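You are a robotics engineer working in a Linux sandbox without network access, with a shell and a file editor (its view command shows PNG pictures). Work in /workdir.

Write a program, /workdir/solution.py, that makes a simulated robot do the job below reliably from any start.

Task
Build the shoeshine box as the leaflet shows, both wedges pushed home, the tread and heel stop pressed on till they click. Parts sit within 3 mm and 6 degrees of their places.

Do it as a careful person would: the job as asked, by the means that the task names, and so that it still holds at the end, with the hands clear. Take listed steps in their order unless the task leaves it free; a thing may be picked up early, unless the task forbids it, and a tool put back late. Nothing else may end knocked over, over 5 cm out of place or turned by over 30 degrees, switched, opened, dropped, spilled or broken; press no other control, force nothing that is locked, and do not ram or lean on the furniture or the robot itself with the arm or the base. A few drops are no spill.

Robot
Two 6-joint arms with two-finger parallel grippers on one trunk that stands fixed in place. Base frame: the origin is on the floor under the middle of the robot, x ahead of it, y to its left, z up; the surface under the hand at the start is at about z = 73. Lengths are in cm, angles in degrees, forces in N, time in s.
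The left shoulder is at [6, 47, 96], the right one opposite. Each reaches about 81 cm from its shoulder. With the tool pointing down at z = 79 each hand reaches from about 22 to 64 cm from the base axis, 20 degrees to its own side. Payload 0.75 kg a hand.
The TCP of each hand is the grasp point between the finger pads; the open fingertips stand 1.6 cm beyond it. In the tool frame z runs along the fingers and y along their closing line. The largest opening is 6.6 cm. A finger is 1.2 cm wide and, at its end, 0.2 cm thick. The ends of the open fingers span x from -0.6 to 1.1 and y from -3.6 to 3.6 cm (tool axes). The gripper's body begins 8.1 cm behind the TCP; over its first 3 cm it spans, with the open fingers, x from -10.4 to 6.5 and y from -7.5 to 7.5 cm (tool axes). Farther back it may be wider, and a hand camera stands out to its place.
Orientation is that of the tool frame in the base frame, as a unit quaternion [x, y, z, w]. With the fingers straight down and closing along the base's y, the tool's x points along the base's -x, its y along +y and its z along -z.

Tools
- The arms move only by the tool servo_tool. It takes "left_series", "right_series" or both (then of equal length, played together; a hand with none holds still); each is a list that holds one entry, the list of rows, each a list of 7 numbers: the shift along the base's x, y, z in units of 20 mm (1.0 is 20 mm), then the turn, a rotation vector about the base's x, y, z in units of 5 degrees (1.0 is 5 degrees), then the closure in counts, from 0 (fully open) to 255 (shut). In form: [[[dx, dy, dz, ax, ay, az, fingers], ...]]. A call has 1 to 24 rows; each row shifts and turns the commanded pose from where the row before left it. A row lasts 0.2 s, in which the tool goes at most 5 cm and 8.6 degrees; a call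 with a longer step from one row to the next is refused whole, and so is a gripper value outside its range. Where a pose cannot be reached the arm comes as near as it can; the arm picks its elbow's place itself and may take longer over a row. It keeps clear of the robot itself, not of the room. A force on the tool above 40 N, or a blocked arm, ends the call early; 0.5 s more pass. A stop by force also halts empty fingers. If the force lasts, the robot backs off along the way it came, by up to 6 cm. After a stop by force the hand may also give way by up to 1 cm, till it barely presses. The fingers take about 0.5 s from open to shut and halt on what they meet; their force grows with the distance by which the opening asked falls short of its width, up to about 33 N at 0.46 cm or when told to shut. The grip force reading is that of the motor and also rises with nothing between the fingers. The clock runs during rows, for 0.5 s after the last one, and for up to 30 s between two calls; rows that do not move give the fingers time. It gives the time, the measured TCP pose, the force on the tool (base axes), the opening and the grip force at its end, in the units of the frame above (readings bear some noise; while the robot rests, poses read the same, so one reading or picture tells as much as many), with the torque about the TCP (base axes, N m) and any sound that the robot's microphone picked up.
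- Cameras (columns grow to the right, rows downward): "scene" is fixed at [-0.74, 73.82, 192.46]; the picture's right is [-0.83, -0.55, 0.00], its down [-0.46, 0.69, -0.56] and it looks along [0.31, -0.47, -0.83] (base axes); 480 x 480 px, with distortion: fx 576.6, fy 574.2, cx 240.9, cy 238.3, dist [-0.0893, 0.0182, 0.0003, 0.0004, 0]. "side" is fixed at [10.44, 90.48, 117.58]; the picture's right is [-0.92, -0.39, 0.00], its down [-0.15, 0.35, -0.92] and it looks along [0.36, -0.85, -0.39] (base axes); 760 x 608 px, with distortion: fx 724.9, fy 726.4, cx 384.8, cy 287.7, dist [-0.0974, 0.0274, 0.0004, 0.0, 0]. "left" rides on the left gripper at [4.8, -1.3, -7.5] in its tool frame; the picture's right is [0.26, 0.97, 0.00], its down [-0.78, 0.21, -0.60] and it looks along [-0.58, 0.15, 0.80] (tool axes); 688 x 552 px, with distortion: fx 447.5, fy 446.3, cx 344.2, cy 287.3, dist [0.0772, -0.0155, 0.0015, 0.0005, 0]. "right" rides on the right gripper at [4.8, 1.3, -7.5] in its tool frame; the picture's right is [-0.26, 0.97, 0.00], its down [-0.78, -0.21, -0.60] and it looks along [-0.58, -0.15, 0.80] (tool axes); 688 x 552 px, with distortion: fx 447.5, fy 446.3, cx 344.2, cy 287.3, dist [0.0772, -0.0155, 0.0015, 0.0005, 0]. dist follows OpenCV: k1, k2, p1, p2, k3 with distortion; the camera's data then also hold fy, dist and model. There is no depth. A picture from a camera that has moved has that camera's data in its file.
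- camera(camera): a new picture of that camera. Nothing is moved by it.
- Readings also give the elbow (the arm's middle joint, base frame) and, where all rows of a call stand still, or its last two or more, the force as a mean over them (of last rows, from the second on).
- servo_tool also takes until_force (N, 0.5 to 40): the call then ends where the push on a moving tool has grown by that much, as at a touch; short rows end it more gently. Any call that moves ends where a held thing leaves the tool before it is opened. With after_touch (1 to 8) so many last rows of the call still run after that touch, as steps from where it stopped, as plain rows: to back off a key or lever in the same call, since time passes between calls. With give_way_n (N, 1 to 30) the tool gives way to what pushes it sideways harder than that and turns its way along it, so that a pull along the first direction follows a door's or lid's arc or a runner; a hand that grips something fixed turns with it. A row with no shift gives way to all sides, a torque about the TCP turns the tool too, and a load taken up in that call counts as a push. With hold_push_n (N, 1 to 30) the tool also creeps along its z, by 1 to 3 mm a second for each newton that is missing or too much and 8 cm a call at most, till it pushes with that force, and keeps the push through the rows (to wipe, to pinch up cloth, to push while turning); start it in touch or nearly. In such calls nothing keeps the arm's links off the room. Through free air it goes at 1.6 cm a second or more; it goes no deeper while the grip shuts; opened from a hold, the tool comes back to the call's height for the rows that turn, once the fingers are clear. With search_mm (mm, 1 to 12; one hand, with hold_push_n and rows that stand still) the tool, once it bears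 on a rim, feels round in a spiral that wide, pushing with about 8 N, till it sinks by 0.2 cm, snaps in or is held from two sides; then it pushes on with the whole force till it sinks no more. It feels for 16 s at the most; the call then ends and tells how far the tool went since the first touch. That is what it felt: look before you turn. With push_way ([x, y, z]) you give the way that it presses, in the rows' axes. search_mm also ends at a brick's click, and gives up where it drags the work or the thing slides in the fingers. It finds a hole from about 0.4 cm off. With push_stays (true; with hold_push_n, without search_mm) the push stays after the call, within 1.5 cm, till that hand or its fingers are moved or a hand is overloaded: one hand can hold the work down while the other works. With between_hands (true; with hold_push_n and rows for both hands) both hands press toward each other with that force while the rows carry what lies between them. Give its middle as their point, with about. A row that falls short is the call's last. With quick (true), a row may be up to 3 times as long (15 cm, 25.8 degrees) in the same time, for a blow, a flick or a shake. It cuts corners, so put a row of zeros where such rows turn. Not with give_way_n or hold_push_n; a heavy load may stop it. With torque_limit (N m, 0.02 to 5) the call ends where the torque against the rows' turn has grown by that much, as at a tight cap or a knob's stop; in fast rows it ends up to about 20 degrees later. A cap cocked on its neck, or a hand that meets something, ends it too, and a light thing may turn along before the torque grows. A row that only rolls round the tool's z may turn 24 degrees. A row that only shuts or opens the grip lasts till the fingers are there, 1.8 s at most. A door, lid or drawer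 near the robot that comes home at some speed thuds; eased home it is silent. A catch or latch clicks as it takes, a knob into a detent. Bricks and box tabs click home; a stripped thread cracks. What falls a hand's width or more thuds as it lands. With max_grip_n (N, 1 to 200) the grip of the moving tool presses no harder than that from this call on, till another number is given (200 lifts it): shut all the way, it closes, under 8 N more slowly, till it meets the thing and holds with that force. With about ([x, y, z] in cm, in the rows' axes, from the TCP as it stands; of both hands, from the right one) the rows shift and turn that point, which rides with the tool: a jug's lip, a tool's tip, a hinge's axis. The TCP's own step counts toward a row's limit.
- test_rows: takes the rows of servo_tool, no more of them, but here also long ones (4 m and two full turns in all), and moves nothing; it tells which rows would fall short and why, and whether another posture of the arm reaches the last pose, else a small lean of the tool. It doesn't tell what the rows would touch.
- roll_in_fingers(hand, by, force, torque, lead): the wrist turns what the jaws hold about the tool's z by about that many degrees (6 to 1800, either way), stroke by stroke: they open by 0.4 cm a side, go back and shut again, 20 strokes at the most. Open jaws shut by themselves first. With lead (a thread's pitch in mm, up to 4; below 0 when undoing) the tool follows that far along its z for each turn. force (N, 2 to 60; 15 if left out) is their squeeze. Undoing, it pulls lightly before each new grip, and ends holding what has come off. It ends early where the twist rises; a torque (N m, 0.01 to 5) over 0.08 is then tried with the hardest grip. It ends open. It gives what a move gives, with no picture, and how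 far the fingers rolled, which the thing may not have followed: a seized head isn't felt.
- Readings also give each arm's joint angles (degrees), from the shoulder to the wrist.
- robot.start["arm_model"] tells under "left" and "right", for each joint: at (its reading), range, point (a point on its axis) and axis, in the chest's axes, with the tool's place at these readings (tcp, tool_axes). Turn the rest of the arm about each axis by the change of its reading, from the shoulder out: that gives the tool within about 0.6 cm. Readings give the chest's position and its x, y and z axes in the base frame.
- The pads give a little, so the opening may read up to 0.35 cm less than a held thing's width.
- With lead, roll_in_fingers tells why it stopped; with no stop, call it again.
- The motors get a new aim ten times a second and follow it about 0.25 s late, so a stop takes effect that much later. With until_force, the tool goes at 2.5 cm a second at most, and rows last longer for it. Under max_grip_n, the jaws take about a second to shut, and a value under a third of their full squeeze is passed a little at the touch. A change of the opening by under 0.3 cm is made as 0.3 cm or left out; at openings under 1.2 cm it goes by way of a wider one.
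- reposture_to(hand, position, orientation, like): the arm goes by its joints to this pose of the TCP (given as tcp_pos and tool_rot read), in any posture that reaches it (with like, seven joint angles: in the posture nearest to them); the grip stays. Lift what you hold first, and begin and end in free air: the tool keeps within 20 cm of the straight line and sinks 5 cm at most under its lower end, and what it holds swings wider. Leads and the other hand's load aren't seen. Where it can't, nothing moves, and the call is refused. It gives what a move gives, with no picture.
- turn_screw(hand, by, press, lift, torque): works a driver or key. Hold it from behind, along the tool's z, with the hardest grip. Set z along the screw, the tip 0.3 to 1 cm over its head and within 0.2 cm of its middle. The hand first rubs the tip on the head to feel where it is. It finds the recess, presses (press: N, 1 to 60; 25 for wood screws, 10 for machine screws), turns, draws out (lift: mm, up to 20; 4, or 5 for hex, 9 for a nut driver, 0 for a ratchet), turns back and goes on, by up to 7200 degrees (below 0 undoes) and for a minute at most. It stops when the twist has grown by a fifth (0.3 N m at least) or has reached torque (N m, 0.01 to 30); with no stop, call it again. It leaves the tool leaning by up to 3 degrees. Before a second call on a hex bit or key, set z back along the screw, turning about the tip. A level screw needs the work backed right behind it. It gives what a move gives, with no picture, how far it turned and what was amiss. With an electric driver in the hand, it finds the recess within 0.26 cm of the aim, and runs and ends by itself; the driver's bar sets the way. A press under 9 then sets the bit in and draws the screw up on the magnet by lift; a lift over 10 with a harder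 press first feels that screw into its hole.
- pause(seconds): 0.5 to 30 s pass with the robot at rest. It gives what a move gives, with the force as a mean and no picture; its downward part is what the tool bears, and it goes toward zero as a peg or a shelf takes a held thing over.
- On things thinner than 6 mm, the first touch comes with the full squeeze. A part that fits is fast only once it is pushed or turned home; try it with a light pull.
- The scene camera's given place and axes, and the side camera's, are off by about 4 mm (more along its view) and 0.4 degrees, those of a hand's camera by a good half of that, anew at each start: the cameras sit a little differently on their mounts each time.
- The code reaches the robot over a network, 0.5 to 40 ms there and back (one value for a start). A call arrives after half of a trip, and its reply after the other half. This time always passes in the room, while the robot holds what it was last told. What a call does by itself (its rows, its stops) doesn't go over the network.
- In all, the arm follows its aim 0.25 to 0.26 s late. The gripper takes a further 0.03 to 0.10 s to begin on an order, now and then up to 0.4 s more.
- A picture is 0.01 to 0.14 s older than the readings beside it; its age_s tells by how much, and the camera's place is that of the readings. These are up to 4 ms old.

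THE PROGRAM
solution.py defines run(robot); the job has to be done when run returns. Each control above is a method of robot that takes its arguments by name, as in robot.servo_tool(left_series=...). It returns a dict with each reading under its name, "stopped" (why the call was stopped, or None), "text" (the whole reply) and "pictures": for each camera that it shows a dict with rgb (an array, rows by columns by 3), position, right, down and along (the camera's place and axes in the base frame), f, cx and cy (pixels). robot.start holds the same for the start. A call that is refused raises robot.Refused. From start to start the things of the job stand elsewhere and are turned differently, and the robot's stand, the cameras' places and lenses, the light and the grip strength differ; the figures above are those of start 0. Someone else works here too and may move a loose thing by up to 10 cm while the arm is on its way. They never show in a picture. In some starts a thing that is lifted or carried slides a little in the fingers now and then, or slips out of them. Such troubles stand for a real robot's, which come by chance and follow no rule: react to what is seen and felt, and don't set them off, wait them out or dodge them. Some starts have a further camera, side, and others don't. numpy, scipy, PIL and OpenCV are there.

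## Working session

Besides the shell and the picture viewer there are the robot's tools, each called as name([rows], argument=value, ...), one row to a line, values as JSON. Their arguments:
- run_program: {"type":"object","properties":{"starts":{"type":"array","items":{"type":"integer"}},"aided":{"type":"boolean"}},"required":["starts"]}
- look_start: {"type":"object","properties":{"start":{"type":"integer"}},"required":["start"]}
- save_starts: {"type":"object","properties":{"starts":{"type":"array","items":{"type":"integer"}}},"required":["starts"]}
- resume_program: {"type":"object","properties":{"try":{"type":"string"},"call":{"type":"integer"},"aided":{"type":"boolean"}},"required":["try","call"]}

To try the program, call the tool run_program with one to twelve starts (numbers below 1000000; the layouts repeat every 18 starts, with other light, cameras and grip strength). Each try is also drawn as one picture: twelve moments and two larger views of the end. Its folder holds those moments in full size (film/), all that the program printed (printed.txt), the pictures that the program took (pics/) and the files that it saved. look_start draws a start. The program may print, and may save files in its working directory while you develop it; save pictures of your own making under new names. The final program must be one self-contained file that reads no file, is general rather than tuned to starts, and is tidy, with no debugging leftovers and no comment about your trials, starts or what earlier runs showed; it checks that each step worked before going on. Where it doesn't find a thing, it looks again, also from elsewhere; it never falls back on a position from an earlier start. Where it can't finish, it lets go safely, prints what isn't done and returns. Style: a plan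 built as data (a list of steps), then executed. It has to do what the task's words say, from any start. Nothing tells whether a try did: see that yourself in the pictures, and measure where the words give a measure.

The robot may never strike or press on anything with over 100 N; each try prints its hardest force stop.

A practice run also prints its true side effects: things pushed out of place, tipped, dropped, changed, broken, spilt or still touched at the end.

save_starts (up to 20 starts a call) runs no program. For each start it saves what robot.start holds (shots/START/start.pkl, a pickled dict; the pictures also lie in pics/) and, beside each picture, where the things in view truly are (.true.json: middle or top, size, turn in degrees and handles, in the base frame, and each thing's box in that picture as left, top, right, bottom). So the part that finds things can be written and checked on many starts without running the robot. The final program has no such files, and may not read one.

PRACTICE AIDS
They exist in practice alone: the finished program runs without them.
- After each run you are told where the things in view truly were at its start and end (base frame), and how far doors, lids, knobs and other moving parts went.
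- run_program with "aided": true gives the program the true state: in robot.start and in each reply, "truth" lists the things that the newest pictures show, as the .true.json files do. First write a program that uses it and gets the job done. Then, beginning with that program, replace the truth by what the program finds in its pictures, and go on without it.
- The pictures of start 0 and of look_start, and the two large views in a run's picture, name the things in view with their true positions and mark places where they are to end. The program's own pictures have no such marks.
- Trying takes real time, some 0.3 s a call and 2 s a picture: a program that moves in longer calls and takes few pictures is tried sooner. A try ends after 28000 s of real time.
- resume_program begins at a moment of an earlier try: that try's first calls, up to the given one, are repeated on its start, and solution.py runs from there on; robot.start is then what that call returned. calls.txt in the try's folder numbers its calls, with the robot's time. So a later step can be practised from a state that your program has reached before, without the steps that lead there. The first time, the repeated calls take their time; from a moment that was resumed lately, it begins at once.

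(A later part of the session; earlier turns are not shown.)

View /tmp/a.png

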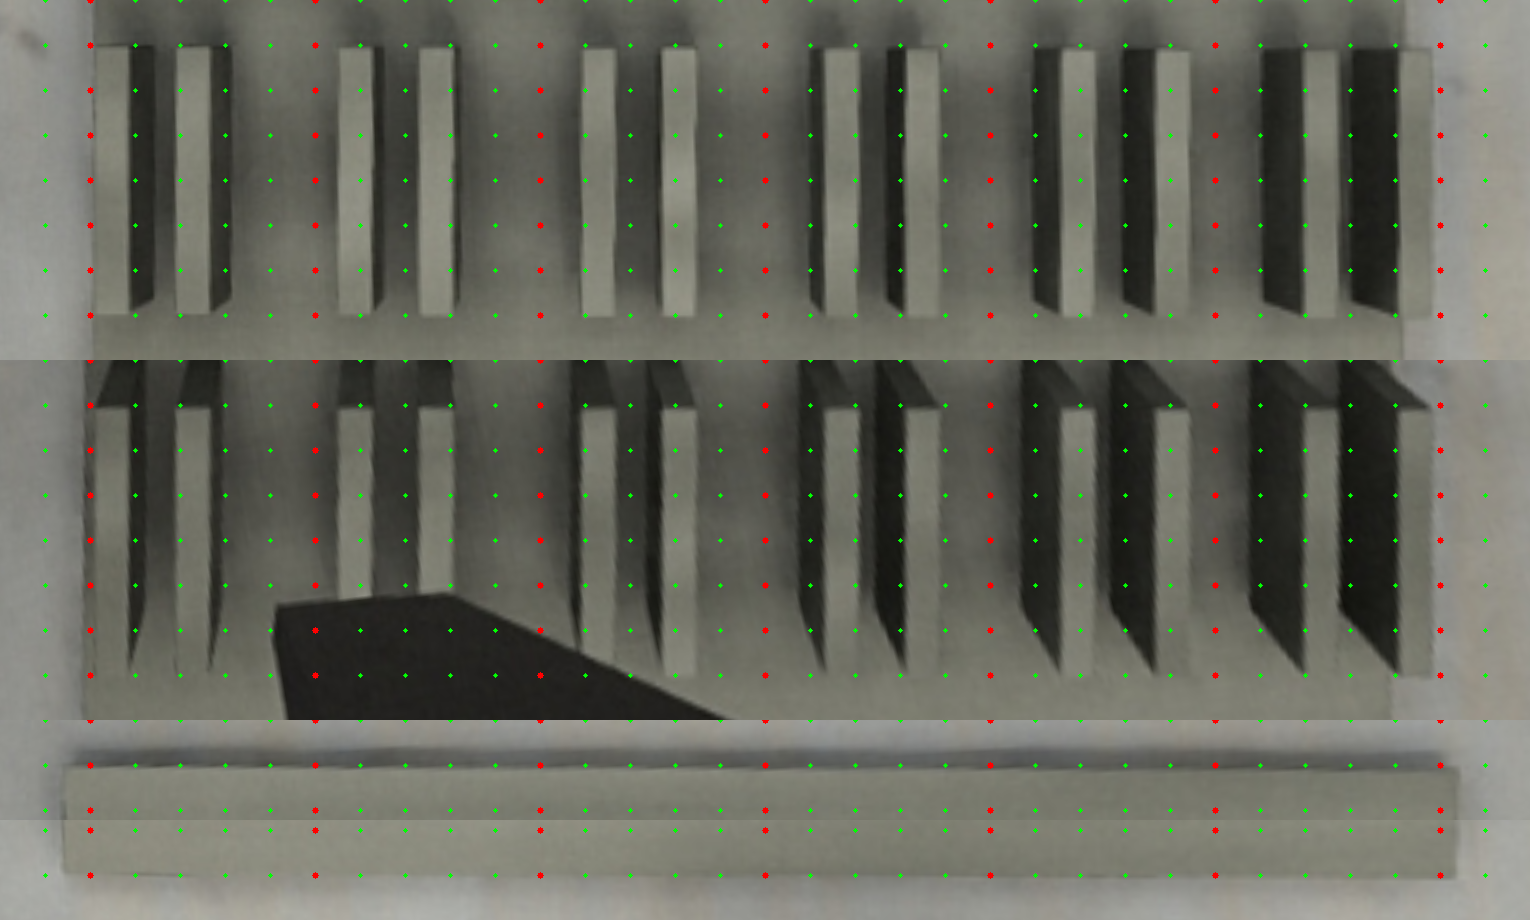

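```bash
cd /workdir; cat > /tmp/moves.py <<'E'
exec(open('/workdir/dev/lab.py').read())
for run in sorted(os.path.basename(d) for p in sys.argv[1:] for d in glob.glob('runs/'+p+'*')):
    L=logof(run); known={}; print(run); last=L[0][2]
    lines=open(f'runs/{run}/out.txt').read().splitlines()
    busy=[]
    for l in lines:
        w=l.split()
        if ' grasp left' in l or ' grasp right' in l: busy.append((int(w[0]),w[3]))
        if ' rake ' in l: busy.append((int(w[0]),w[2]))
        if ' drag ' in l: busy.append((int(w[0]),'floor'))
    touched={}
    for i,(n,kw,r) in enumerate(L):
        if n in('camera','start'):
            for t in r.get('truth',[]):
                if t['name'] not in NAMES: continue
                K=known.setdefault(t['name'],[]); c=np.array(t['centre'])
                d=[np.linalg.norm(c-k[0]) for k in K]; j=int(np.argmin(d)) if K else None
                if K and d[j]<0.35: K[j][1]=i; continue
                if len(K)>=NAMES[t['name']].count and c[2]<84:
                    if not any(w in t['name'] and i-170<b<=i for b,w in busy): print('   ',i,t['name'],K[j][0],'last seen',K[j][1],'->',c,t['yaw'],t['tilt'])
                K.append([c,i])
    _LOGS.clear()
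E
python /tmp/moves.py 020 | cut -c1-140
```

```text
020_start18
    85 rubber tread [27.9  8.4 74.5] last seen 72 -> [30.1  8.6 74.5] 158.0 20
    496 end board [43.5 15.1 82.9] last seen 481 -> [43.5 15.6 83. ] 5.0 4
    496 end board [45.4 -7.9 82.9] last seen 481 -> [45.3 -7.3 83. ] -175.0 4
    584 red side board [50.7  4.1 80.7] last seen 582 -> [50.7  4.1 81.1] 95.0 1
    671 box floor [44.4  3.6 73.8] last seen 654 -> [44.8  3.5 73.8] -85.0 0
    671 red side board [50.7  4.1 81.1] last seen 654 -> [51.   4.3 80.9] 95.0 1
    671 end board [45.3 -7.3 83. ] last seen 499 -> [45.7 -7.4 83. ] -175.0 4
    682 end board [43.5 15.1 82.9] last seen 654 -> [43.9 14.9 83. ] 5.0 0
    682 end board [45.4 -7.9 82.9] last seen 654 -> [45.9 -8.  83.1] -175.0 1
    685 red side board [51.   4.3 80.9] last seen 683 -> [51.1  4.  81.1] 95.0 1
    882 end board [43.9 14.9 83. ] last seen 869 -> [44.1 15.3 83. ] 5.0 2
    882 end board [45.7 -7.4 83. ] last seen 674 -> [46.  -7.6 83. ] -175.0 3
    908 red side board [27.9 36.3 77.3] last seen 898 -> [27.8 35.7 78.3] -90.0 8
    908 red side board [33.3 36.3 77.3] last seen 386 -> [37.6 23.8 80.7] -175.0 19
020_start19
    98 end board [52.4 35.7 83.2] last seen 91 -> [52.3 36.4 83.2] -82.0 0
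020_start20
    1419 brass heel stop [ 36.6 -19.9  76. ] last seen 850 -> [ 41.1 -24.5  73.7] -96.0 90
020_start21
020_start22
020_start23
    516 end board [44.9 14.  84.3] last seen 436 -> [44.8 13.8 82.9] -179.0 0
020_start24
    84 red side board [39.7 32.7 77.3] last seen 69 -> [39.9 33.8 77.3] -98.0 0
    331 end board [55.8 30.9 83.2] last seen 327 -> [43.4 15.4 77.8] -43.0 103
    364 end board [44.4 -9.3 84.6] last seen 290 -> [43.2 -9.5 75.3] -177.0 90
020_start25
    493 end board [43.1 12.6 84.4] last seen 476 -> [43.1 12.4 82.9] 176.0 0
020_start26
```

```bash
cd /workdir; cat > dev/cut.sh <<'E'
# usage: cut.sh RUN from to [grep -v pattern] [width]
sed 's/np.float64//g; s/array//g; s/  */ /g; s/\[ /[/g' /workdir/runs/$1/out.txt | awk -v a=$2 -v b=$3 '/^ ?[0-9]+ /{n=$1} n>=a && n<=b' | grep -v "File\|\^\^\|~~\|Traceback\|^ [a-z]\|^<run\|^$${4:+\\|$4}" | cut -c1-${5:-170}
E
sed -i 's/\^\$\${4/^\\$${4/' dev/cut.sh; cat dev/cut.sh | tail -1; bash dev/cut.sh 020_start19 222 290 "fit"; echo; bash dev/cut.sh 020_start23 290 525 "fit\|seen\|mouth" 150 | head -70
```

```text
sed 's/np.float64//g; s/array//g; s/  */ /g; s/\[ /[/g' /workdir/runs/$1/out.txt | awk -v a=$2 -v b=$3 '/^ ?[0-9]+ /{n=$1} n>=a && n<=b' | grep -v "File\|\^\^\|~~\|Traceback\|^ [a-z]\|^<run\|^\$${4:+\\|$4}" | cut -c1-${5:-170}
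 225 MISFIT end board [-0.01 -0.01 0.17 -0.01 0.01 0.17] [0. 0.03 -0.09]
 225 ==== checkpoint put in the end board no. 2 clock 529.6 cpu 83
 232 hint end board 0.22 [-0.03 -0.24 -0. ]
 232 found end board 0.45 None None
put in the end board no. 2: the end board is not where it was
 232 ==== checkpoint put in the end board no. 2 clock 547.4 cpu 87
 286 hint end board 0.87 [0. -0.01 0.03]
 286 stock [('end board', (0.83), 493), ('floor', (0.84), 830)]
 286 hint side board 0.67 [0.01 0.01 -0.02]
 286 stock [('side board', (0.86), 453), ('side board', (0.84), 451), ('divider', (0.92), 284), ('divider', (0.91), 302), ('end board', (0.14), 335)]
 286 hint bridge 0.92 [-0.04 0.02 0.03]
 286 hint footrest 0.82 [0.02 -0.01 0.03]
 286 hint end board 0.1 [-0.08 0.68 0.05]
 286 found end board 0.45 None None
 286 hint wedge 0.92 [-0. -0.01 0.04]
 286 hint wedge 0.87 [-0.02 -0.03 0. ]
 286 hint pillar 0.63 [-0.01 -0.01 0.01]
 286 found pillar 0.67 [57.31 -15.88 75.77] [-0. 0. 1.]
 286 hint pillar 0.39 [-0.01 -0. 0. ]
 286 found pillar 0.65 [65.97 -24.84 75.84] [0. 0. 1.]
 286 hint heel stop 0.72 [0. -0.04 0.01]
 286 found heel stop 0.72 [58.24 -29.43 75.1 ] [0.01 1. 0.03]
 286 hint tread 0.89 [0. -0.01 0.02]
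 286 ==== checkpoint put in the end board no. 2 clock 660.7 cpu 127
put in the end board no. 2: the end board is not found
 286 ==== checkpoint put in the end board no. 2 clock 660.7 cpu 127

 295 hint end board 0.71 [-0.02 0.05 0.03]
 295 grasp left end board 0.31 3.0 [0.25 -0.08 -0.97] [0.01 -0.26 -0.97] [37.46 27.09 81.91 11.22 59.79 -59.79]
 305 at grasp [0.02 -0.01 0.12 -0.07 0.04 -0.12]
 306 closed 2.93 3.0 [0.15 -0.07 0.16 -0.01 -0.33 -0.12]
 336 pecked 1.35 [-0.38 0.7 -0.04 -0.38 0.68 0.04] [-3.6, 1.7, 3.3]
 349 pecked 1.31 [-0.31 0.37 -0.03 -0.31 0.37 0.03] [4.2, -3.2, 2.6]
 359 pecked 0.93 [0.01 0.03 -0.01 0.01 0.02 0.01] [4.5, -3.1, -1.5]
 373 pecked 1.39 [-0.62 0.54 -0.04 -0.62 0.48 0.04] [6.8, -3.9, 5.1]
 382 pecked 1.4 [-0.05 0.43 -0.01 -0.05 0.39 0.01] [-2.7, 2.3, 0.8]
 396 pecked 0.92 [-0.06 -0.03 -0.01 -0.06 -0.02 0.01] [4.8, -3.9, -0.1]
 412 pecked 1.4 [-0.17 0.51 -0.02 -0.16 0.48 0.02] [4.0, -3.3, 5.2]
 421 pecked 1.4 [-0.22 0.55 -0.01 -0.22 0.52 0.01] [5.5, -5.2, 4.5]
 431 pecked 1.34 [-0.04 0.42 -0.02 -0.04 0.38 0.02] [0.8, -1.8, 2.8]
 445 pecked 1.39 [-0.16 0.88 -0.01 -0.16 0.84 0.01] [2.8, -1.9, 3.5]
put in the end board no. 2: the end board does not go in
 Insertion(shop, arm, seat).run()
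 446 ==== checkpoint put in the end board no. 2 clock 914.5 cpu 106
 475 hint end board 0.75 [0.02 0.15 0.02]
 475 stock [('end board', (0.72), 340), ('floor', (0.89), 326)]
 475 hint side board 0.21 [-0.06 -0.14 -0.04]
 475 found side board 0.45 None None
 475 stock []
 475 hint bridge 0.88 [-0.01 -0.01 -0.02]
 475 hint footrest 0.84 [0. -0.02 0.05]
 475 hint side board 0.0 [0. 0. 0.]
 475 found side board 0.45 None None
 475 hint side board 0.0 [0. 0. 0.]
 475 found side board 0.45 None None
 475 hint divider 0.0 [0. 0. 0.]
 475 found divider 0.6 [57.36 34.62 76.48] [0. 0. -1.]
 475 hint divider 0.0 [0. 0. 0.]
 475 found divider 0.45 None None
 475 hint wedge 0.92 [-0.01 -0.02 0.03]
 475 hint wedge 0.88 [0.02 -0.01 0.02]
 475 hint pillar 0.61 [0.01 -0.03 -0.03]
 475 found pillar 0.62 [63.61 -26.16 75.79] [-0. 0. 1.]
 475 hint pillar 0.35 [-0.01 -0.02 0.01]
 475 found pillar 0.63 [63.6 -34.99 75.76] [-0. -0. 1.]
 475 hint heel stop 0.82 [-0.03 -0.01 0.03]
 475 hint tread 0.88 [-0.08 -0.02 0.08]
 475 ==== checkpoint put in the end board no. 2 clock 976.7 cpu 147
 509 pecked 0.61 [0.03 -0.12 0. 0.03 -0.13 -0. ] [-8.0, 6.1, -4.9]
 510 pushed 0.13 [-0.06 0.11 0. -0.06 0.08 -0. ] [6.5, -3.9, 4.6]
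 511 pushed 0.13 [-0.1 0.41 -0.01 -0.1 0.39 0.01] [-0.2, -1.5, 1.5]
 512 pushed 0.14 [-0.11 0.57 -0.01 -0.11 0.54 0.01] [1.5, -1.5, 3.3]
 522 MISFIT end board [0.08 -0.03 0.2 0.08 -0.06 0.18] [-0.05 -0.2 0.24]
 522 ==== checkpoint put in the side board no. 1 clock 1103.3 cpu 150
put in the side board no. 1: the side board is not found
 522 ==== checkpoint put in the side board no. 1 clock 1103.3 cpu 150
```

```bash
cd /workdir; cat >> dev/lab.py <<'E'
def rectify(v,pose,xs,zs,y,s=60,g=0.75):
    x=np.arange(*xs,1/s); z=np.arange(zs[1],zs[0],-1/s)
    G=np.stack(np.broadcast_arrays(x[None],y,z[:,None]),-1)
    im=sample(v.rgb,v.project(carry(pose,G.reshape(-1,3)))[0].reshape(len(z),len(x),2))[...,::-1]
    return (255*(im/255)**g).astype(np.uint8).copy()
E
cat > /tmp/p.py <<'E'
exec(open('/workdir/dev/lab.py').read())
run='020_start23'; shop=ck(run,446); a=shop.arms[0]
V=views(run,shop.rig.calibration,432,444); print(list(V))
v=V[max(k for k in V if V[k].side=='right')]
th=Thing(END,v.arms['left'].tool@a.grasp); print(carry(inverse(th.pose),v.eye))
shop=ck(run,295); a=shop.arms[0]
V=views(run,shop.rig.calibration,296,336); 
for k,v in V.items(): print(k,v.side,carry(inverse(th.pose),v.eye))
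th=Thing(END,V[330 if 330 in V else max(V)].arms['left'].tool@ck(run,446).arms[0].grasp)
ims=[]
for k,v in V.items():
    if v.side=='right':
        t=Thing(END,v.arms['left'].tool@ck(run,446).arms[0].grasp)
        fit([v],[Group([t],spread(t.pose,(.3,.02,.3),(1,1,.3)))],[t]+shop.box,12,0.01)
        y=0.6*np.sign(carry(inverse(t.pose),v.eye)[1]); im=rectify(v,t.pose,(-8.5,8.5),(-2,19),y,45)
        for loop in END.prisms[0].loops:
            for p in loop: cv2.circle(im,(int((p[0]+8.5)*45),int((19-p[1])*45)),2,(0,255,0),-1)
        ims.append(im)
sheet(ims[:2],2)
for n,kw,r in logof(run)[:1]: print([t for t in r['truth'] if t['name']=='end board'][0])
E
python /tmp/p.py | cut -c1-200
```

```text
[435, 436, 439]
[18.84 14.9   4.85]
298 left [-10.76 -20.39  25.09]
310 left [ 1.05 -6.89 23.43]
313 right [25.87  8.48 13.33]
315 right [18.66 14.94  4.85]
321 right [18.63 14.85  4.95]
322 left [ 1.35 -6.96 22.31]
325 right [22.7  -0.75 19.7 ]
328 right [19.01 15.15  4.92]
330 right [21.41  6.86 20.06]
332 right [25.83  8.63 13.29]
{'name': 'end board', 'centre': [62.7, 32.6, 83.2], 'size': [16.0, 1.2, 18.9], 'yaw': -108.0, 'tilt': 0, 'foot_top_z': [73.8, 92.7]}
```

View /tmp/a.png

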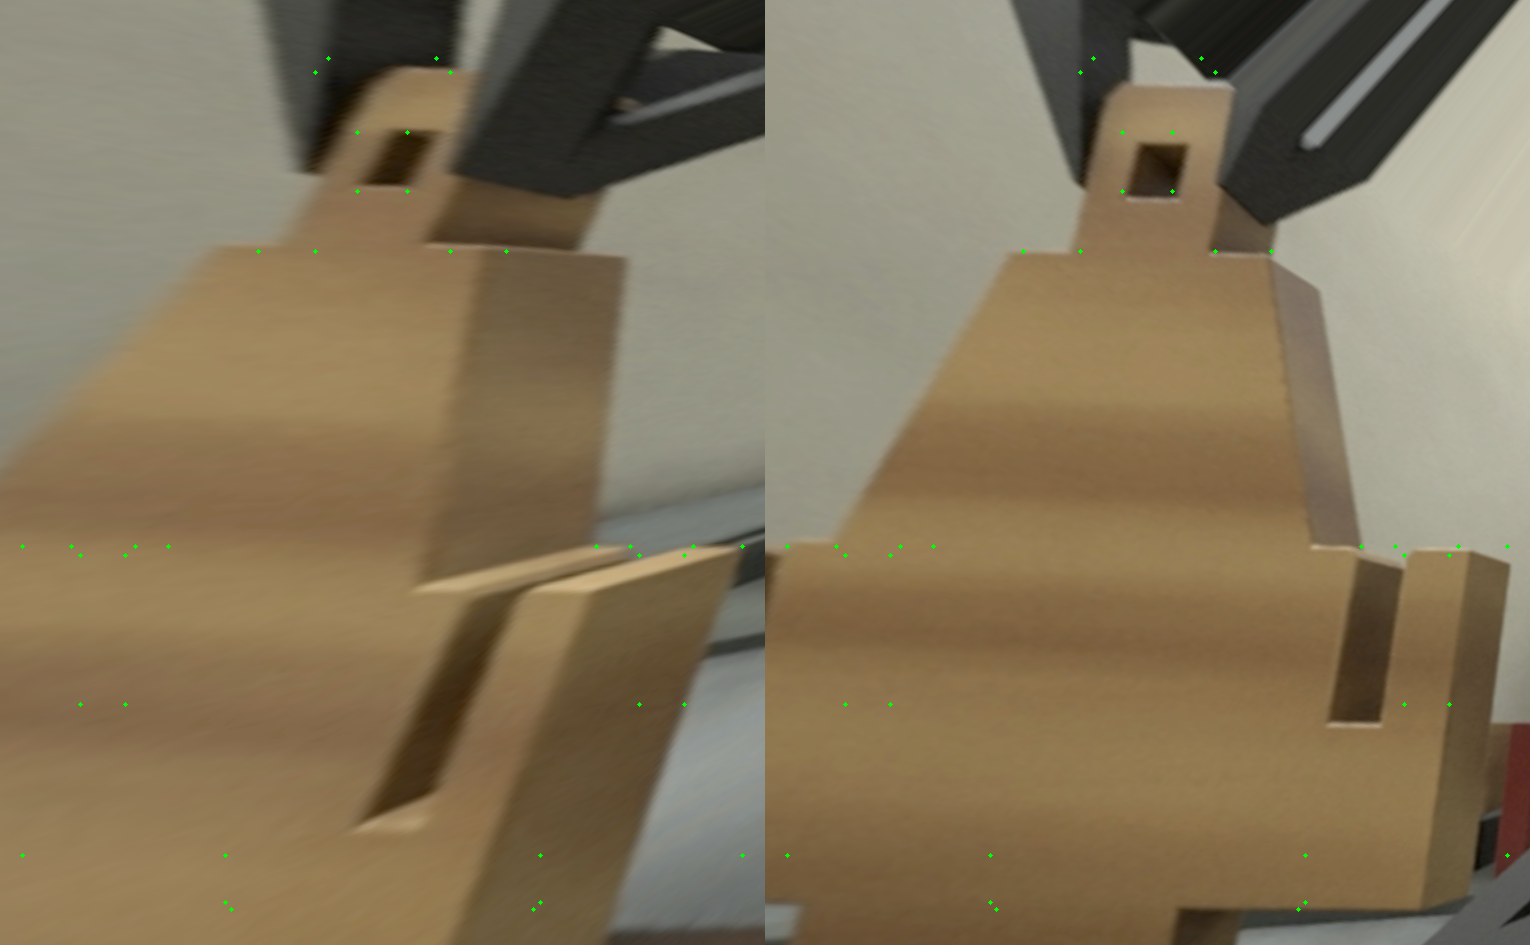

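```bash
cd /workdir; cat > /tmp/p.py <<'E'
exec(open('/workdir/dev/lab.py').read())
run='020_start23'; shop=ck(run,446); a=shop.arms[0]
V=views(run,shop.rig.calibration,310,332); vs=list(V.values())
tool=vs[-1].arms['left'].tool; best=None
box=ck(run,295).box
for ang in range(-16,17,4):
    t=Thing(END,tool@a.grasp@at(z=15.6)@frame(turn(X,ang))@at(z=-15.6))
    W=[copy.copy(v) for v in vs]
    for v in W: v.drift={t:v.arms['left'].tool@inverse(tool)}
    for s in (1,0.5):
        g=Group([t],spread(t.pose,(.2,.2,.2),(2,1,1))*s); fit(W,[g],[t]+box,12,0.5)
    if best is None or g.support>best[0]: best=(g.support,ang,t,W)
print(best[:2]); t,W=best[2:]
ims=[]
for v in W:
    if v.side=='right':
        p=v.drift[t]@t.pose; e=carry(inverse(p),v.eye)
        if abs(e[1])<12: continue
        y=0.6*np.sign(e[1]); im=rectify(v,p,(-8.5,8.5),(-2,18.5),y,45)
        for loop in END.prisms[0].loops:
            for p in loop: cv2.circle(im,(int((p[0]+8.5)*45),int((18.5-p[1])*45)),2,(0,255,0),-1)
        ims.append(im)
sheet(ims[::2][:2],2)
E
python /tmp/p.py | cut -c1-200
```

```text
(np.float64(0.7466173078686014), 8)
```

View /tmp/a.png

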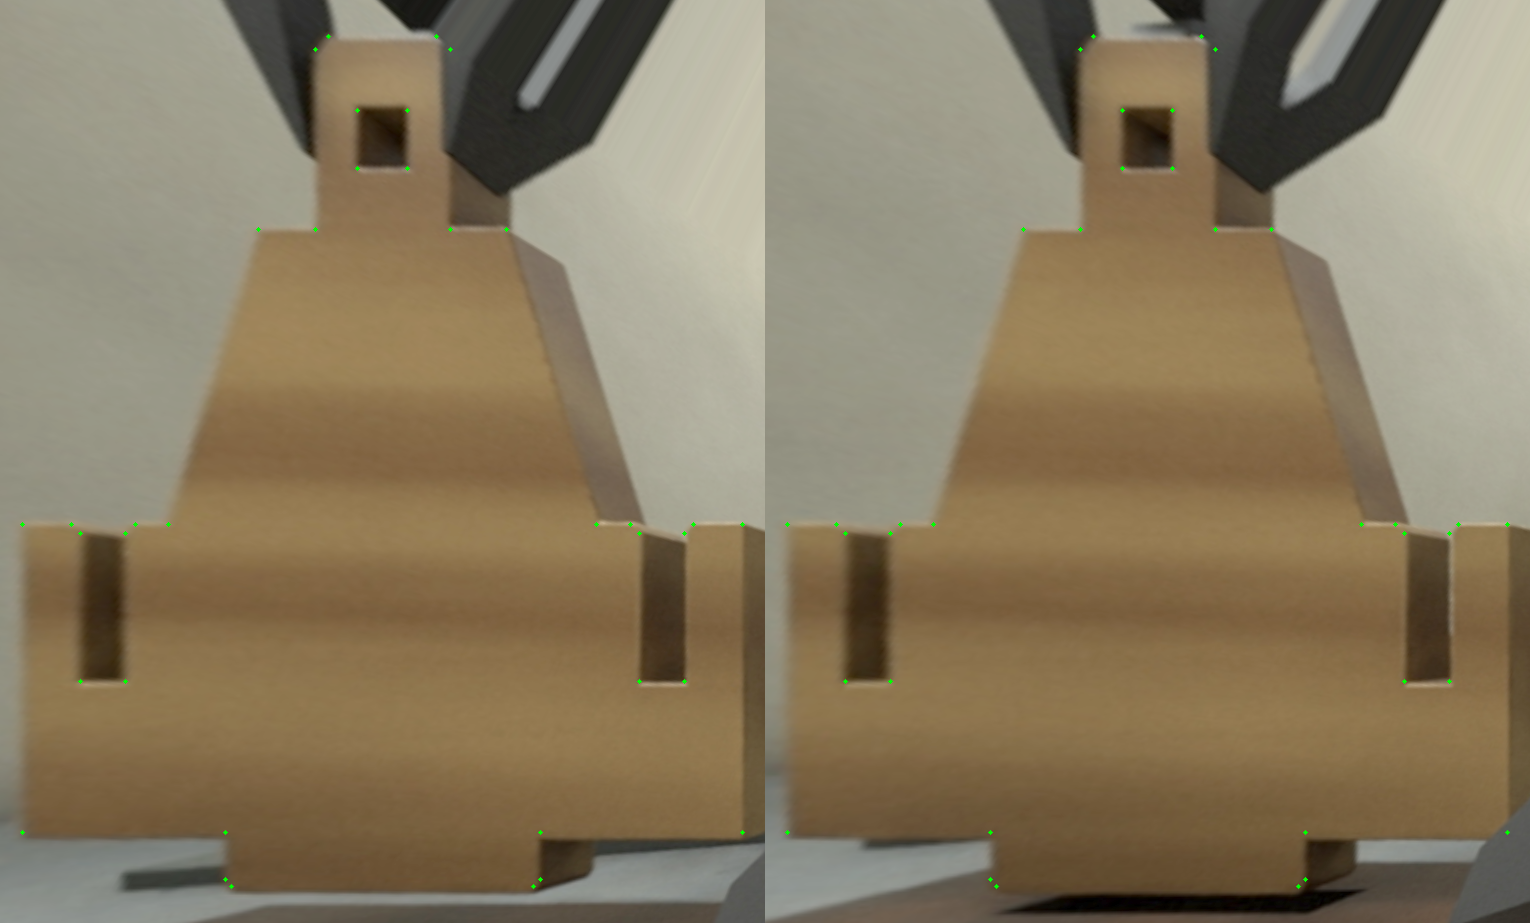

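```bash
cd /workdir; bash dev/cut.sh 020_start21 57 434 "fit\|hint\|at grasp\|closed" 170 | head -24; echo; bash dev/cut.sh 020_start22 850 895 "fit\|hint" 190;  bash dev/cut.sh 020_start26 645 667 "fit\|hint" 190; grep -A14 "wedge no. 1: the right" runs/020_start26/out.txt | grep "File\|self\.\|shop\." | head -8; bash dev/cut.sh 020_start26 95 116 "hint" 190
```

```text
 64 site 40.37 [46.4 -1. ] 91.0 from [56.87 -2.11] -91.13 to -89.0 True
 64 move aside tread [53.47 -15.04 75.42]
 72 found tread 0.73 [53.49 -15.05 75.44] [-0. -0. 1.]
 72 direct inf stop 5.88 [52.56 -36.67 75.42]
 72 grasp right tread 0.54 4.4 [0.26 -0.03 -0.97] [0.09 0.24 -0.97] [6.92 36.31 95.89 19.05 42.6 106.75]
 104 found tread 0.78 [52.6 -36.79 75.31] [-0. 0. 1.]
 104 site 38.87 [46.4 -1. ] 91.0 from [56.87 -2.11] -91.13 to -89.0 True
 104 move aside bridge [34.89 -6.83 73.69]
 111 direct inf stop 7.54 [32.67 25.52 73. ]
 111 grasp left bridge 3.3 5.5 [-0.01 -0.38 -0.92] [0. 0.38 -0.92] [47.87 34.25 108.92 -17.59 55.16 -26.26]
 141 site 34.87 [46.4 -1. ] 91.0 from [56.87 -2.11] -91.13 to -89.0 False
 141 drag right 0.98 13 [0.5 -0.01 -0.87 56.03 -15.18 75.18]
 166 site 30.03 [46.4 -1. ] 91.0 from [48.3 -1.83] -94.39 to -89.0 False
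 166 drag right 0.14 13 [0.26 -0.02 -0.97 47.3 -14.87 75.38]
 187 site 30.23 [46.4 -1. ] 91.0 from [48.01 -1.74] -93.7 to -89.0 False
 187 drag right 0.14 13 [0.26 -0.02 -0.97 47.17 -14.8 75.38]
 208 site 31.87 [46.4 -1. ] 91.0 from [47.75 -1.78] -91.86 to -89.0 False
 208 drag right 0.14 13 [0.26 -0.01 -0.97 47.34 -14.85 75.38]
 232 site 31.87 [46.4 -1. ] 91.0 from [47.52 -1.68] -90.83 to -89.0 False
 232 drag right 0.14 13 [0.26 -0. -0.97 47.33 -14.76 75.37]
 254 site 31.67 [46.4 -1. ] 91.0 from [47.52 -1.72] -90.75 to -89.0 False
 254 drag right 0.14 13 [0.26 -0. -0.97 47.36 -14.8 75.37]
 274 site 31.87 [46.4 -1. ] 91.0 from [47.45 -1.68] -91.01 to -89.0 False
 274 drag right 0.14 13 [0.26 -0. -0.97 47.23 -14.76 75.36]

 850 seen 4.55 [0.11 -0.06 0.03 0.11 -0.07 -0.03]
 854 mouth 4.61 [0.09 -0.03 -0. 0.09 0.03 0. ]
 855 pecked 4.25 [-0.02 0.06 -0.11 -0.02 0.06 0.11] [7.6, -8.6, 3.5]
 865 seen 4.93 [-0.16 0.01 0.08 -0.16 0.08 -0.08]
 870 mouth 4.52 [-0.11 -0.04 0.02 -0.11 0.01 -0.02]
 871 pecked 3.73 [0.02 0.03 0.03 0.02 0.03 -0.03] [-3.7, 2.8, -5.2]
 872 pushed 2.94 [-0.06 -0.02 -0.01 -0.06 -0.07 0.01] [9.8, -8.6, -0.3]
 873 pushed 2.28 [-0.11 -0.05 -0.01 -0.11 -0.03 0.01] [-8.5, 8.6, -4.8]
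 874 pushed 1.48 [-0.06 -0.05 -0.01 -0.06 -0.04 0.01] [-3.5, 3.8, -3.4]
 875 pushed 0.81 [0.07 -0.02 0. 0.07 0.06 -0. ] [-7.8, 8.9, -4.1]
 876 pushed 0.07 [0.03 -0. 0. 0.03 0. -0. ] [-6.7, 7.8, -3.9]
 877 pushed 0.1 [-0.13 -0.11 -0.03 -0.13 -0.08 0.03] [-8.2, 9.1, -4.9]
 878 pushed 0.05 [-0.19 -0.11 -0.07 -0.19 -0.09 0.07] [-2.0, 1.6, 0.3]
 888 MISFIT bridge [-0.1 -0.07 0.05 -0.1 -0.06 0.01] [-0.28 -0.11 -0.01]
 888 ==== checkpoint put in the wedge no. 1 clock 1935.8 cpu 219
 895 grasp left wedge 5.05 1.0 [-0. 0. -1.] [0. 0. -1.] [39.62 23.09 86.06 -0.68 69.31 132.26]
put in the wedge no. 1: the left arm finds no way
 652 MISFIT bridge [0.01 -0.05 0.04 0.01 0.01 0.04] [0.16 0.01 -0.14]
 652 ==== checkpoint put in the wedge no. 1 clock 1479.0 cpu 181
 658 direct inf stop 8.71 [27.01 -5.64 73. ]
 658 grasp right wedge 4.35 1.0 [-0.01 0.01 -1. ] [0. 0. -1.] [64.06 44.14 84.14 1.63 51.15 -20.42]
 666 at grasp [0.02 0.06 0.01 -0. -0.12 0.28]
 667 closed 0.87 1.0 [0.05 0.04 0.03 -0.11 -0.17 -0.13]
put in the wedge no. 1: the right arm finds no way
  File "solution.py", line 1910, in bring_within_reach
    shop.set_down(transfer.arm, place)
  File "solution.py", line 1687, in set_down
    self.travel(arm, shifted(pose, 3 * Z) @ inverse(arm.grasp))
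  File "solution.py", line 1511, in travel
    self.move(arm, arm.solve(tool), elbow_room)
  File "solution.py", line 1508, in move
  File "solution.py", line 2260, in mount
 100 site 20.94 [41.3 -3. ] 96.0 from [58.32 6.73] 168.86 to 96.0 False
 100 drag left 8.61 13 [-0.25 -0.22 -0.94 45.65 9.22 75.26]
 104 fit 1 | floor 1 94 0.94 [-0. 0. -0.03 -0. -0.03 0.06]
 109 at grasp [0.14 0.08 0.19 0.12 -0.15 0.29]
 110 closed 1.98 1.84 [0.13 0.05 0.19 -0.18 -0.25 -0.17]
lay the floor ready: the left arm stopped: stopped in row 4 (left hand): the held thing left the tool; the commanded pose is now the measured one
 115 ==== checkpoint lay the floor ready clock 292.5 cpu 92
```

```bash
cd /workdir; bash dev/cut.sh 020_start20 120 138 "hint" 150; bash dev/cut.sh 020_start20 605 614 "" 150;  bash dev/cut.sh 020_start20 1415 1426 "" 150; bash dev/cut.sh 020_start20 1490 1590 "fit\|hint\|stock" 190 | sed 's/\[(\[.*\])\] \[\[/[[/' 
```

```text
 124 found floor 0.49 [47.9 4.25 73.75] [-0. -0. 1.]
 124 site 11.52 [45. 2.] 86.0 from [47.9 4.25] -83.59 to -94.0 False
 124 drag right 0.68 13 [0.5 0.06 -0.87 48.77 -8.81 75.1 ]
 129 fit 1 | floor 1 57 0.60 [-0.03 -0.05 0.01 -0.01 0.01 -0.19]
 137 at grasp [0.22 0.52 1.21 0.67 -1.08 0.36]
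 138 closed 1.08 1.84 [0.48 0.31 1.25 0.68 -1.32 0.37]
lay the floor ready: the fingers missed the floor
 614 fit 4 | side board 4 1247 0.72 [0.04 0.07 -0. 0.03 0.19 0.02] | side board 1 437 0.80 [0.07 0.02 -0.17 -0.04 0.1 -0.13]
 614 fit 4 | side board 1 443 0.80 [-0.03 0.01 0.01 0.01 -0.01 0.06]
 614 MISFIT side board [0.03 0.08 -0.13 0.03 0.01 -0.15] [0.17 -0.06 0.19]
 614 ==== checkpoint put in the divider no. 1 clock 1362.5 cpu 149
put in the divider no. 1: the divider is not where it was
1416 fit 4 | side board 13 1488 0.72 [0.03 -0.02 0.02 0.11 0.06 -0.05] | tread 1 285 0.81 [0.05 0.04 -0.07 0.27 0.21 0.01]
1416 fit 4 | tread 1 285 0.82 [0.01 0.02 -0.01 -0.03 0.17 -0.26]
1416 MISFIT tread [0.12 -0.02 0.06 0.12 -0.01 0.09] [0.5 0.37 -0.06]
1416 ==== checkpoint put in the heel stop clock 3055.8 cpu 287
1426 hint heel stop 0.01 [-0.09 0.01 0.01]
1426 found heel stop 0.76 [41.35 -24.48 73.53] [0. 1. -0.]
put in the heel stop: the heel stop is not where it was
1426 ==== checkpoint put in the heel stop clock 3087.0 cpu 290
1490 found heel stop 0.62 [41.43 -24.43 73.61] [0.01 1. -0.03]
1490 grasp right heel stop 5.73 4.0 [-0.04 -0.28 -0.96] [-0.08 0.96 -0.26] [23.26 33.27 92.25 91.1 67.3 58.09]
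1501 at grasp [-0.02 -0.04 -0.08 0. 0.09 -0.18]
1502 closed 3.91 4.0 [-0.01 -0.03 -0.07 0. 0.09 -0.18]
1512 seen 2.81 [0.03 0.32 -0.01 0.03 0.33 0.01]
1525 seen 1.3 [0.01 -0.07 0. 0.01 -0.07 -0. ]
1530 mouth 1.25 [-0.03 -0.01 -0.01 -0.03 -0.01 0.01]
1531 pecked 0.17 [-0.07 -0.11 0. -0.07 -0.11 -0. ] [3.4, 1.5, -1.6]
1532 pushed 0.15 [-0.08 -0.12 -0.01 -0.08 -0.13 0.01] [0.7, 0.5, 0.5]
1533 pushed 0.14 [-0.14 -0.18 -0.01 -0.14 -0.18 0.01] [5.5, 1.4, 2.3]
1542 MISFIT heel stop [-0.13 -0.14 0.03 -0.13 -0.12 0.06] [-0.05 0.61 -0.43]
1542 ==== checkpoint press on the tread and the heel stop clock 3337.0 cpu 316
1544 poke left [0.2 -0.17 -0.97] [0.96 -0.15 0.22] [48.69 32.72 60.89 -4.2 70.87 -52.77]
1545 poke right [0.09 0.49 -0.87] [-0.98 0.17 0. ] [36.64 26.88 73.37 25.65 60.61 -49.96]
1557 lean 5 [(0.04), (-0.07)] [[8.7, -9.8, 10.4], [5.0, 3.2, 8.0]] None
1558 lean 10 [(0.05), (-0.01)] [[5.1, -6.1, 13.4], [4.2, 3.0, 11.6]] None
1559 lean 15 [(0.08), (0.01)] [[-0.7, 0.9, 12.1], [5.4, 3.7, 16.2]] None
1560 lean 20 [(0.14), (0.03)] [[4.4, -5.2, 17.7], [1.2, 1.0, 17.0]] None
1561 lean 24 [(0.15), (0.04)] [[-2.4, 3.0, 15.0], [8.4, 6.3, 23.7]] None
1562 heard snap
1562 lean 28 [(0.2), (0.04)] [[-6.2, 7.8, 15.3], [-0.8, -0.1, 22.7]] None
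1563 lean 28 [(0.2), (0.04)] [[1.9, -3.3, 21.7], [-1.1, 0.4, 22.2]] None
1564 lean 31 [(0.21), (0.06)] [[4.8, -5.7, 25.4], [-4.8, -2.5, 22.9]] None
1565 lean 31 [(0.22), (0.08)] [[4.1, -5.1, 25.4], [-2.0, -0.4, 24.5]] None
1566 lean 34 [(0.23), (0.09)] [[-4.6, 4.3, 23.0], [11.8, 8.9, 31.7]] None
1567 lean 34 [(0.22), (0.07)] [[-3.7, 5.6, 22.4], [11.3, 8.7, 30.5]] None
1581 MISFIT tread [0.2 0.06 0.04 0.2 0.04 0.05] [0.55 0.17 0.25]
1590 MISFIT heel stop [-0.11 -0.12 0.06 -0.11 -0.08 0.07] [0.95 0.26 -0.81]
press on the tread and the heel stop: the tread or the heel stop is not home
1590 ==== checkpoint press on the tread and the heel stop clock 3437.3 cpu 320
```

```bash
cd /workdir; wc -c src/*; cat /tmp/ed.py; ls dev runs | head -80
```

```text
  6572 src/00_geometry.py
 10215 src/10_parts.py
  3493 src/15_body.py
 17456 src/20_vision.py
 15993 src/25_finding.py
  6972 src/30_motion.py
 13068 src/40_planning.py
 12506 src/50_workshop.py
 11702 src/55_making_room.py
 18020 src/60_assembly.py
  4624 src/65_pressing.py
  2381 src/70_plan.py
123002 total
def sub(f,a,b,c=1):
    import glob
    f=glob.glob('/workdir/src/'+f+'*')[0] if '/' not in f else f
    s=open(f).read(); assert a in s,(f,a); open(f,'w').write(s.replace(a,b) if c==0 else s.replace(a,b,c))
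dev:
__pycache__
b.sh
build.py
cut.sh
hooks.py
kin.py
lab.py
logw.py
main.py
sfm.py
sheet.py
show.sh
sum.sh
views.py

runs:
002_start0
003_start0
003_start17
004_start17
005_start17
006_start0
006_start17
007_start0
007_start1
007_start2
007_start3
007_start4
007_start5
007_start6
007_start7
007_start8
008_start10
008_start11
008_start12
008_start13
008_start14
008_start15
008_start16
008_start17
008_start9
009_start3
010_start0
010_start17
011_start17
012_start17
013_start7
013_start9
014_start9
015_start9
016_start17
016_start7
017_start17
018_start17
019_start17
020_start18
020_start19
020_start20
020_start21
020_start22
020_start23
020_start24
020_start25
020_start26
```

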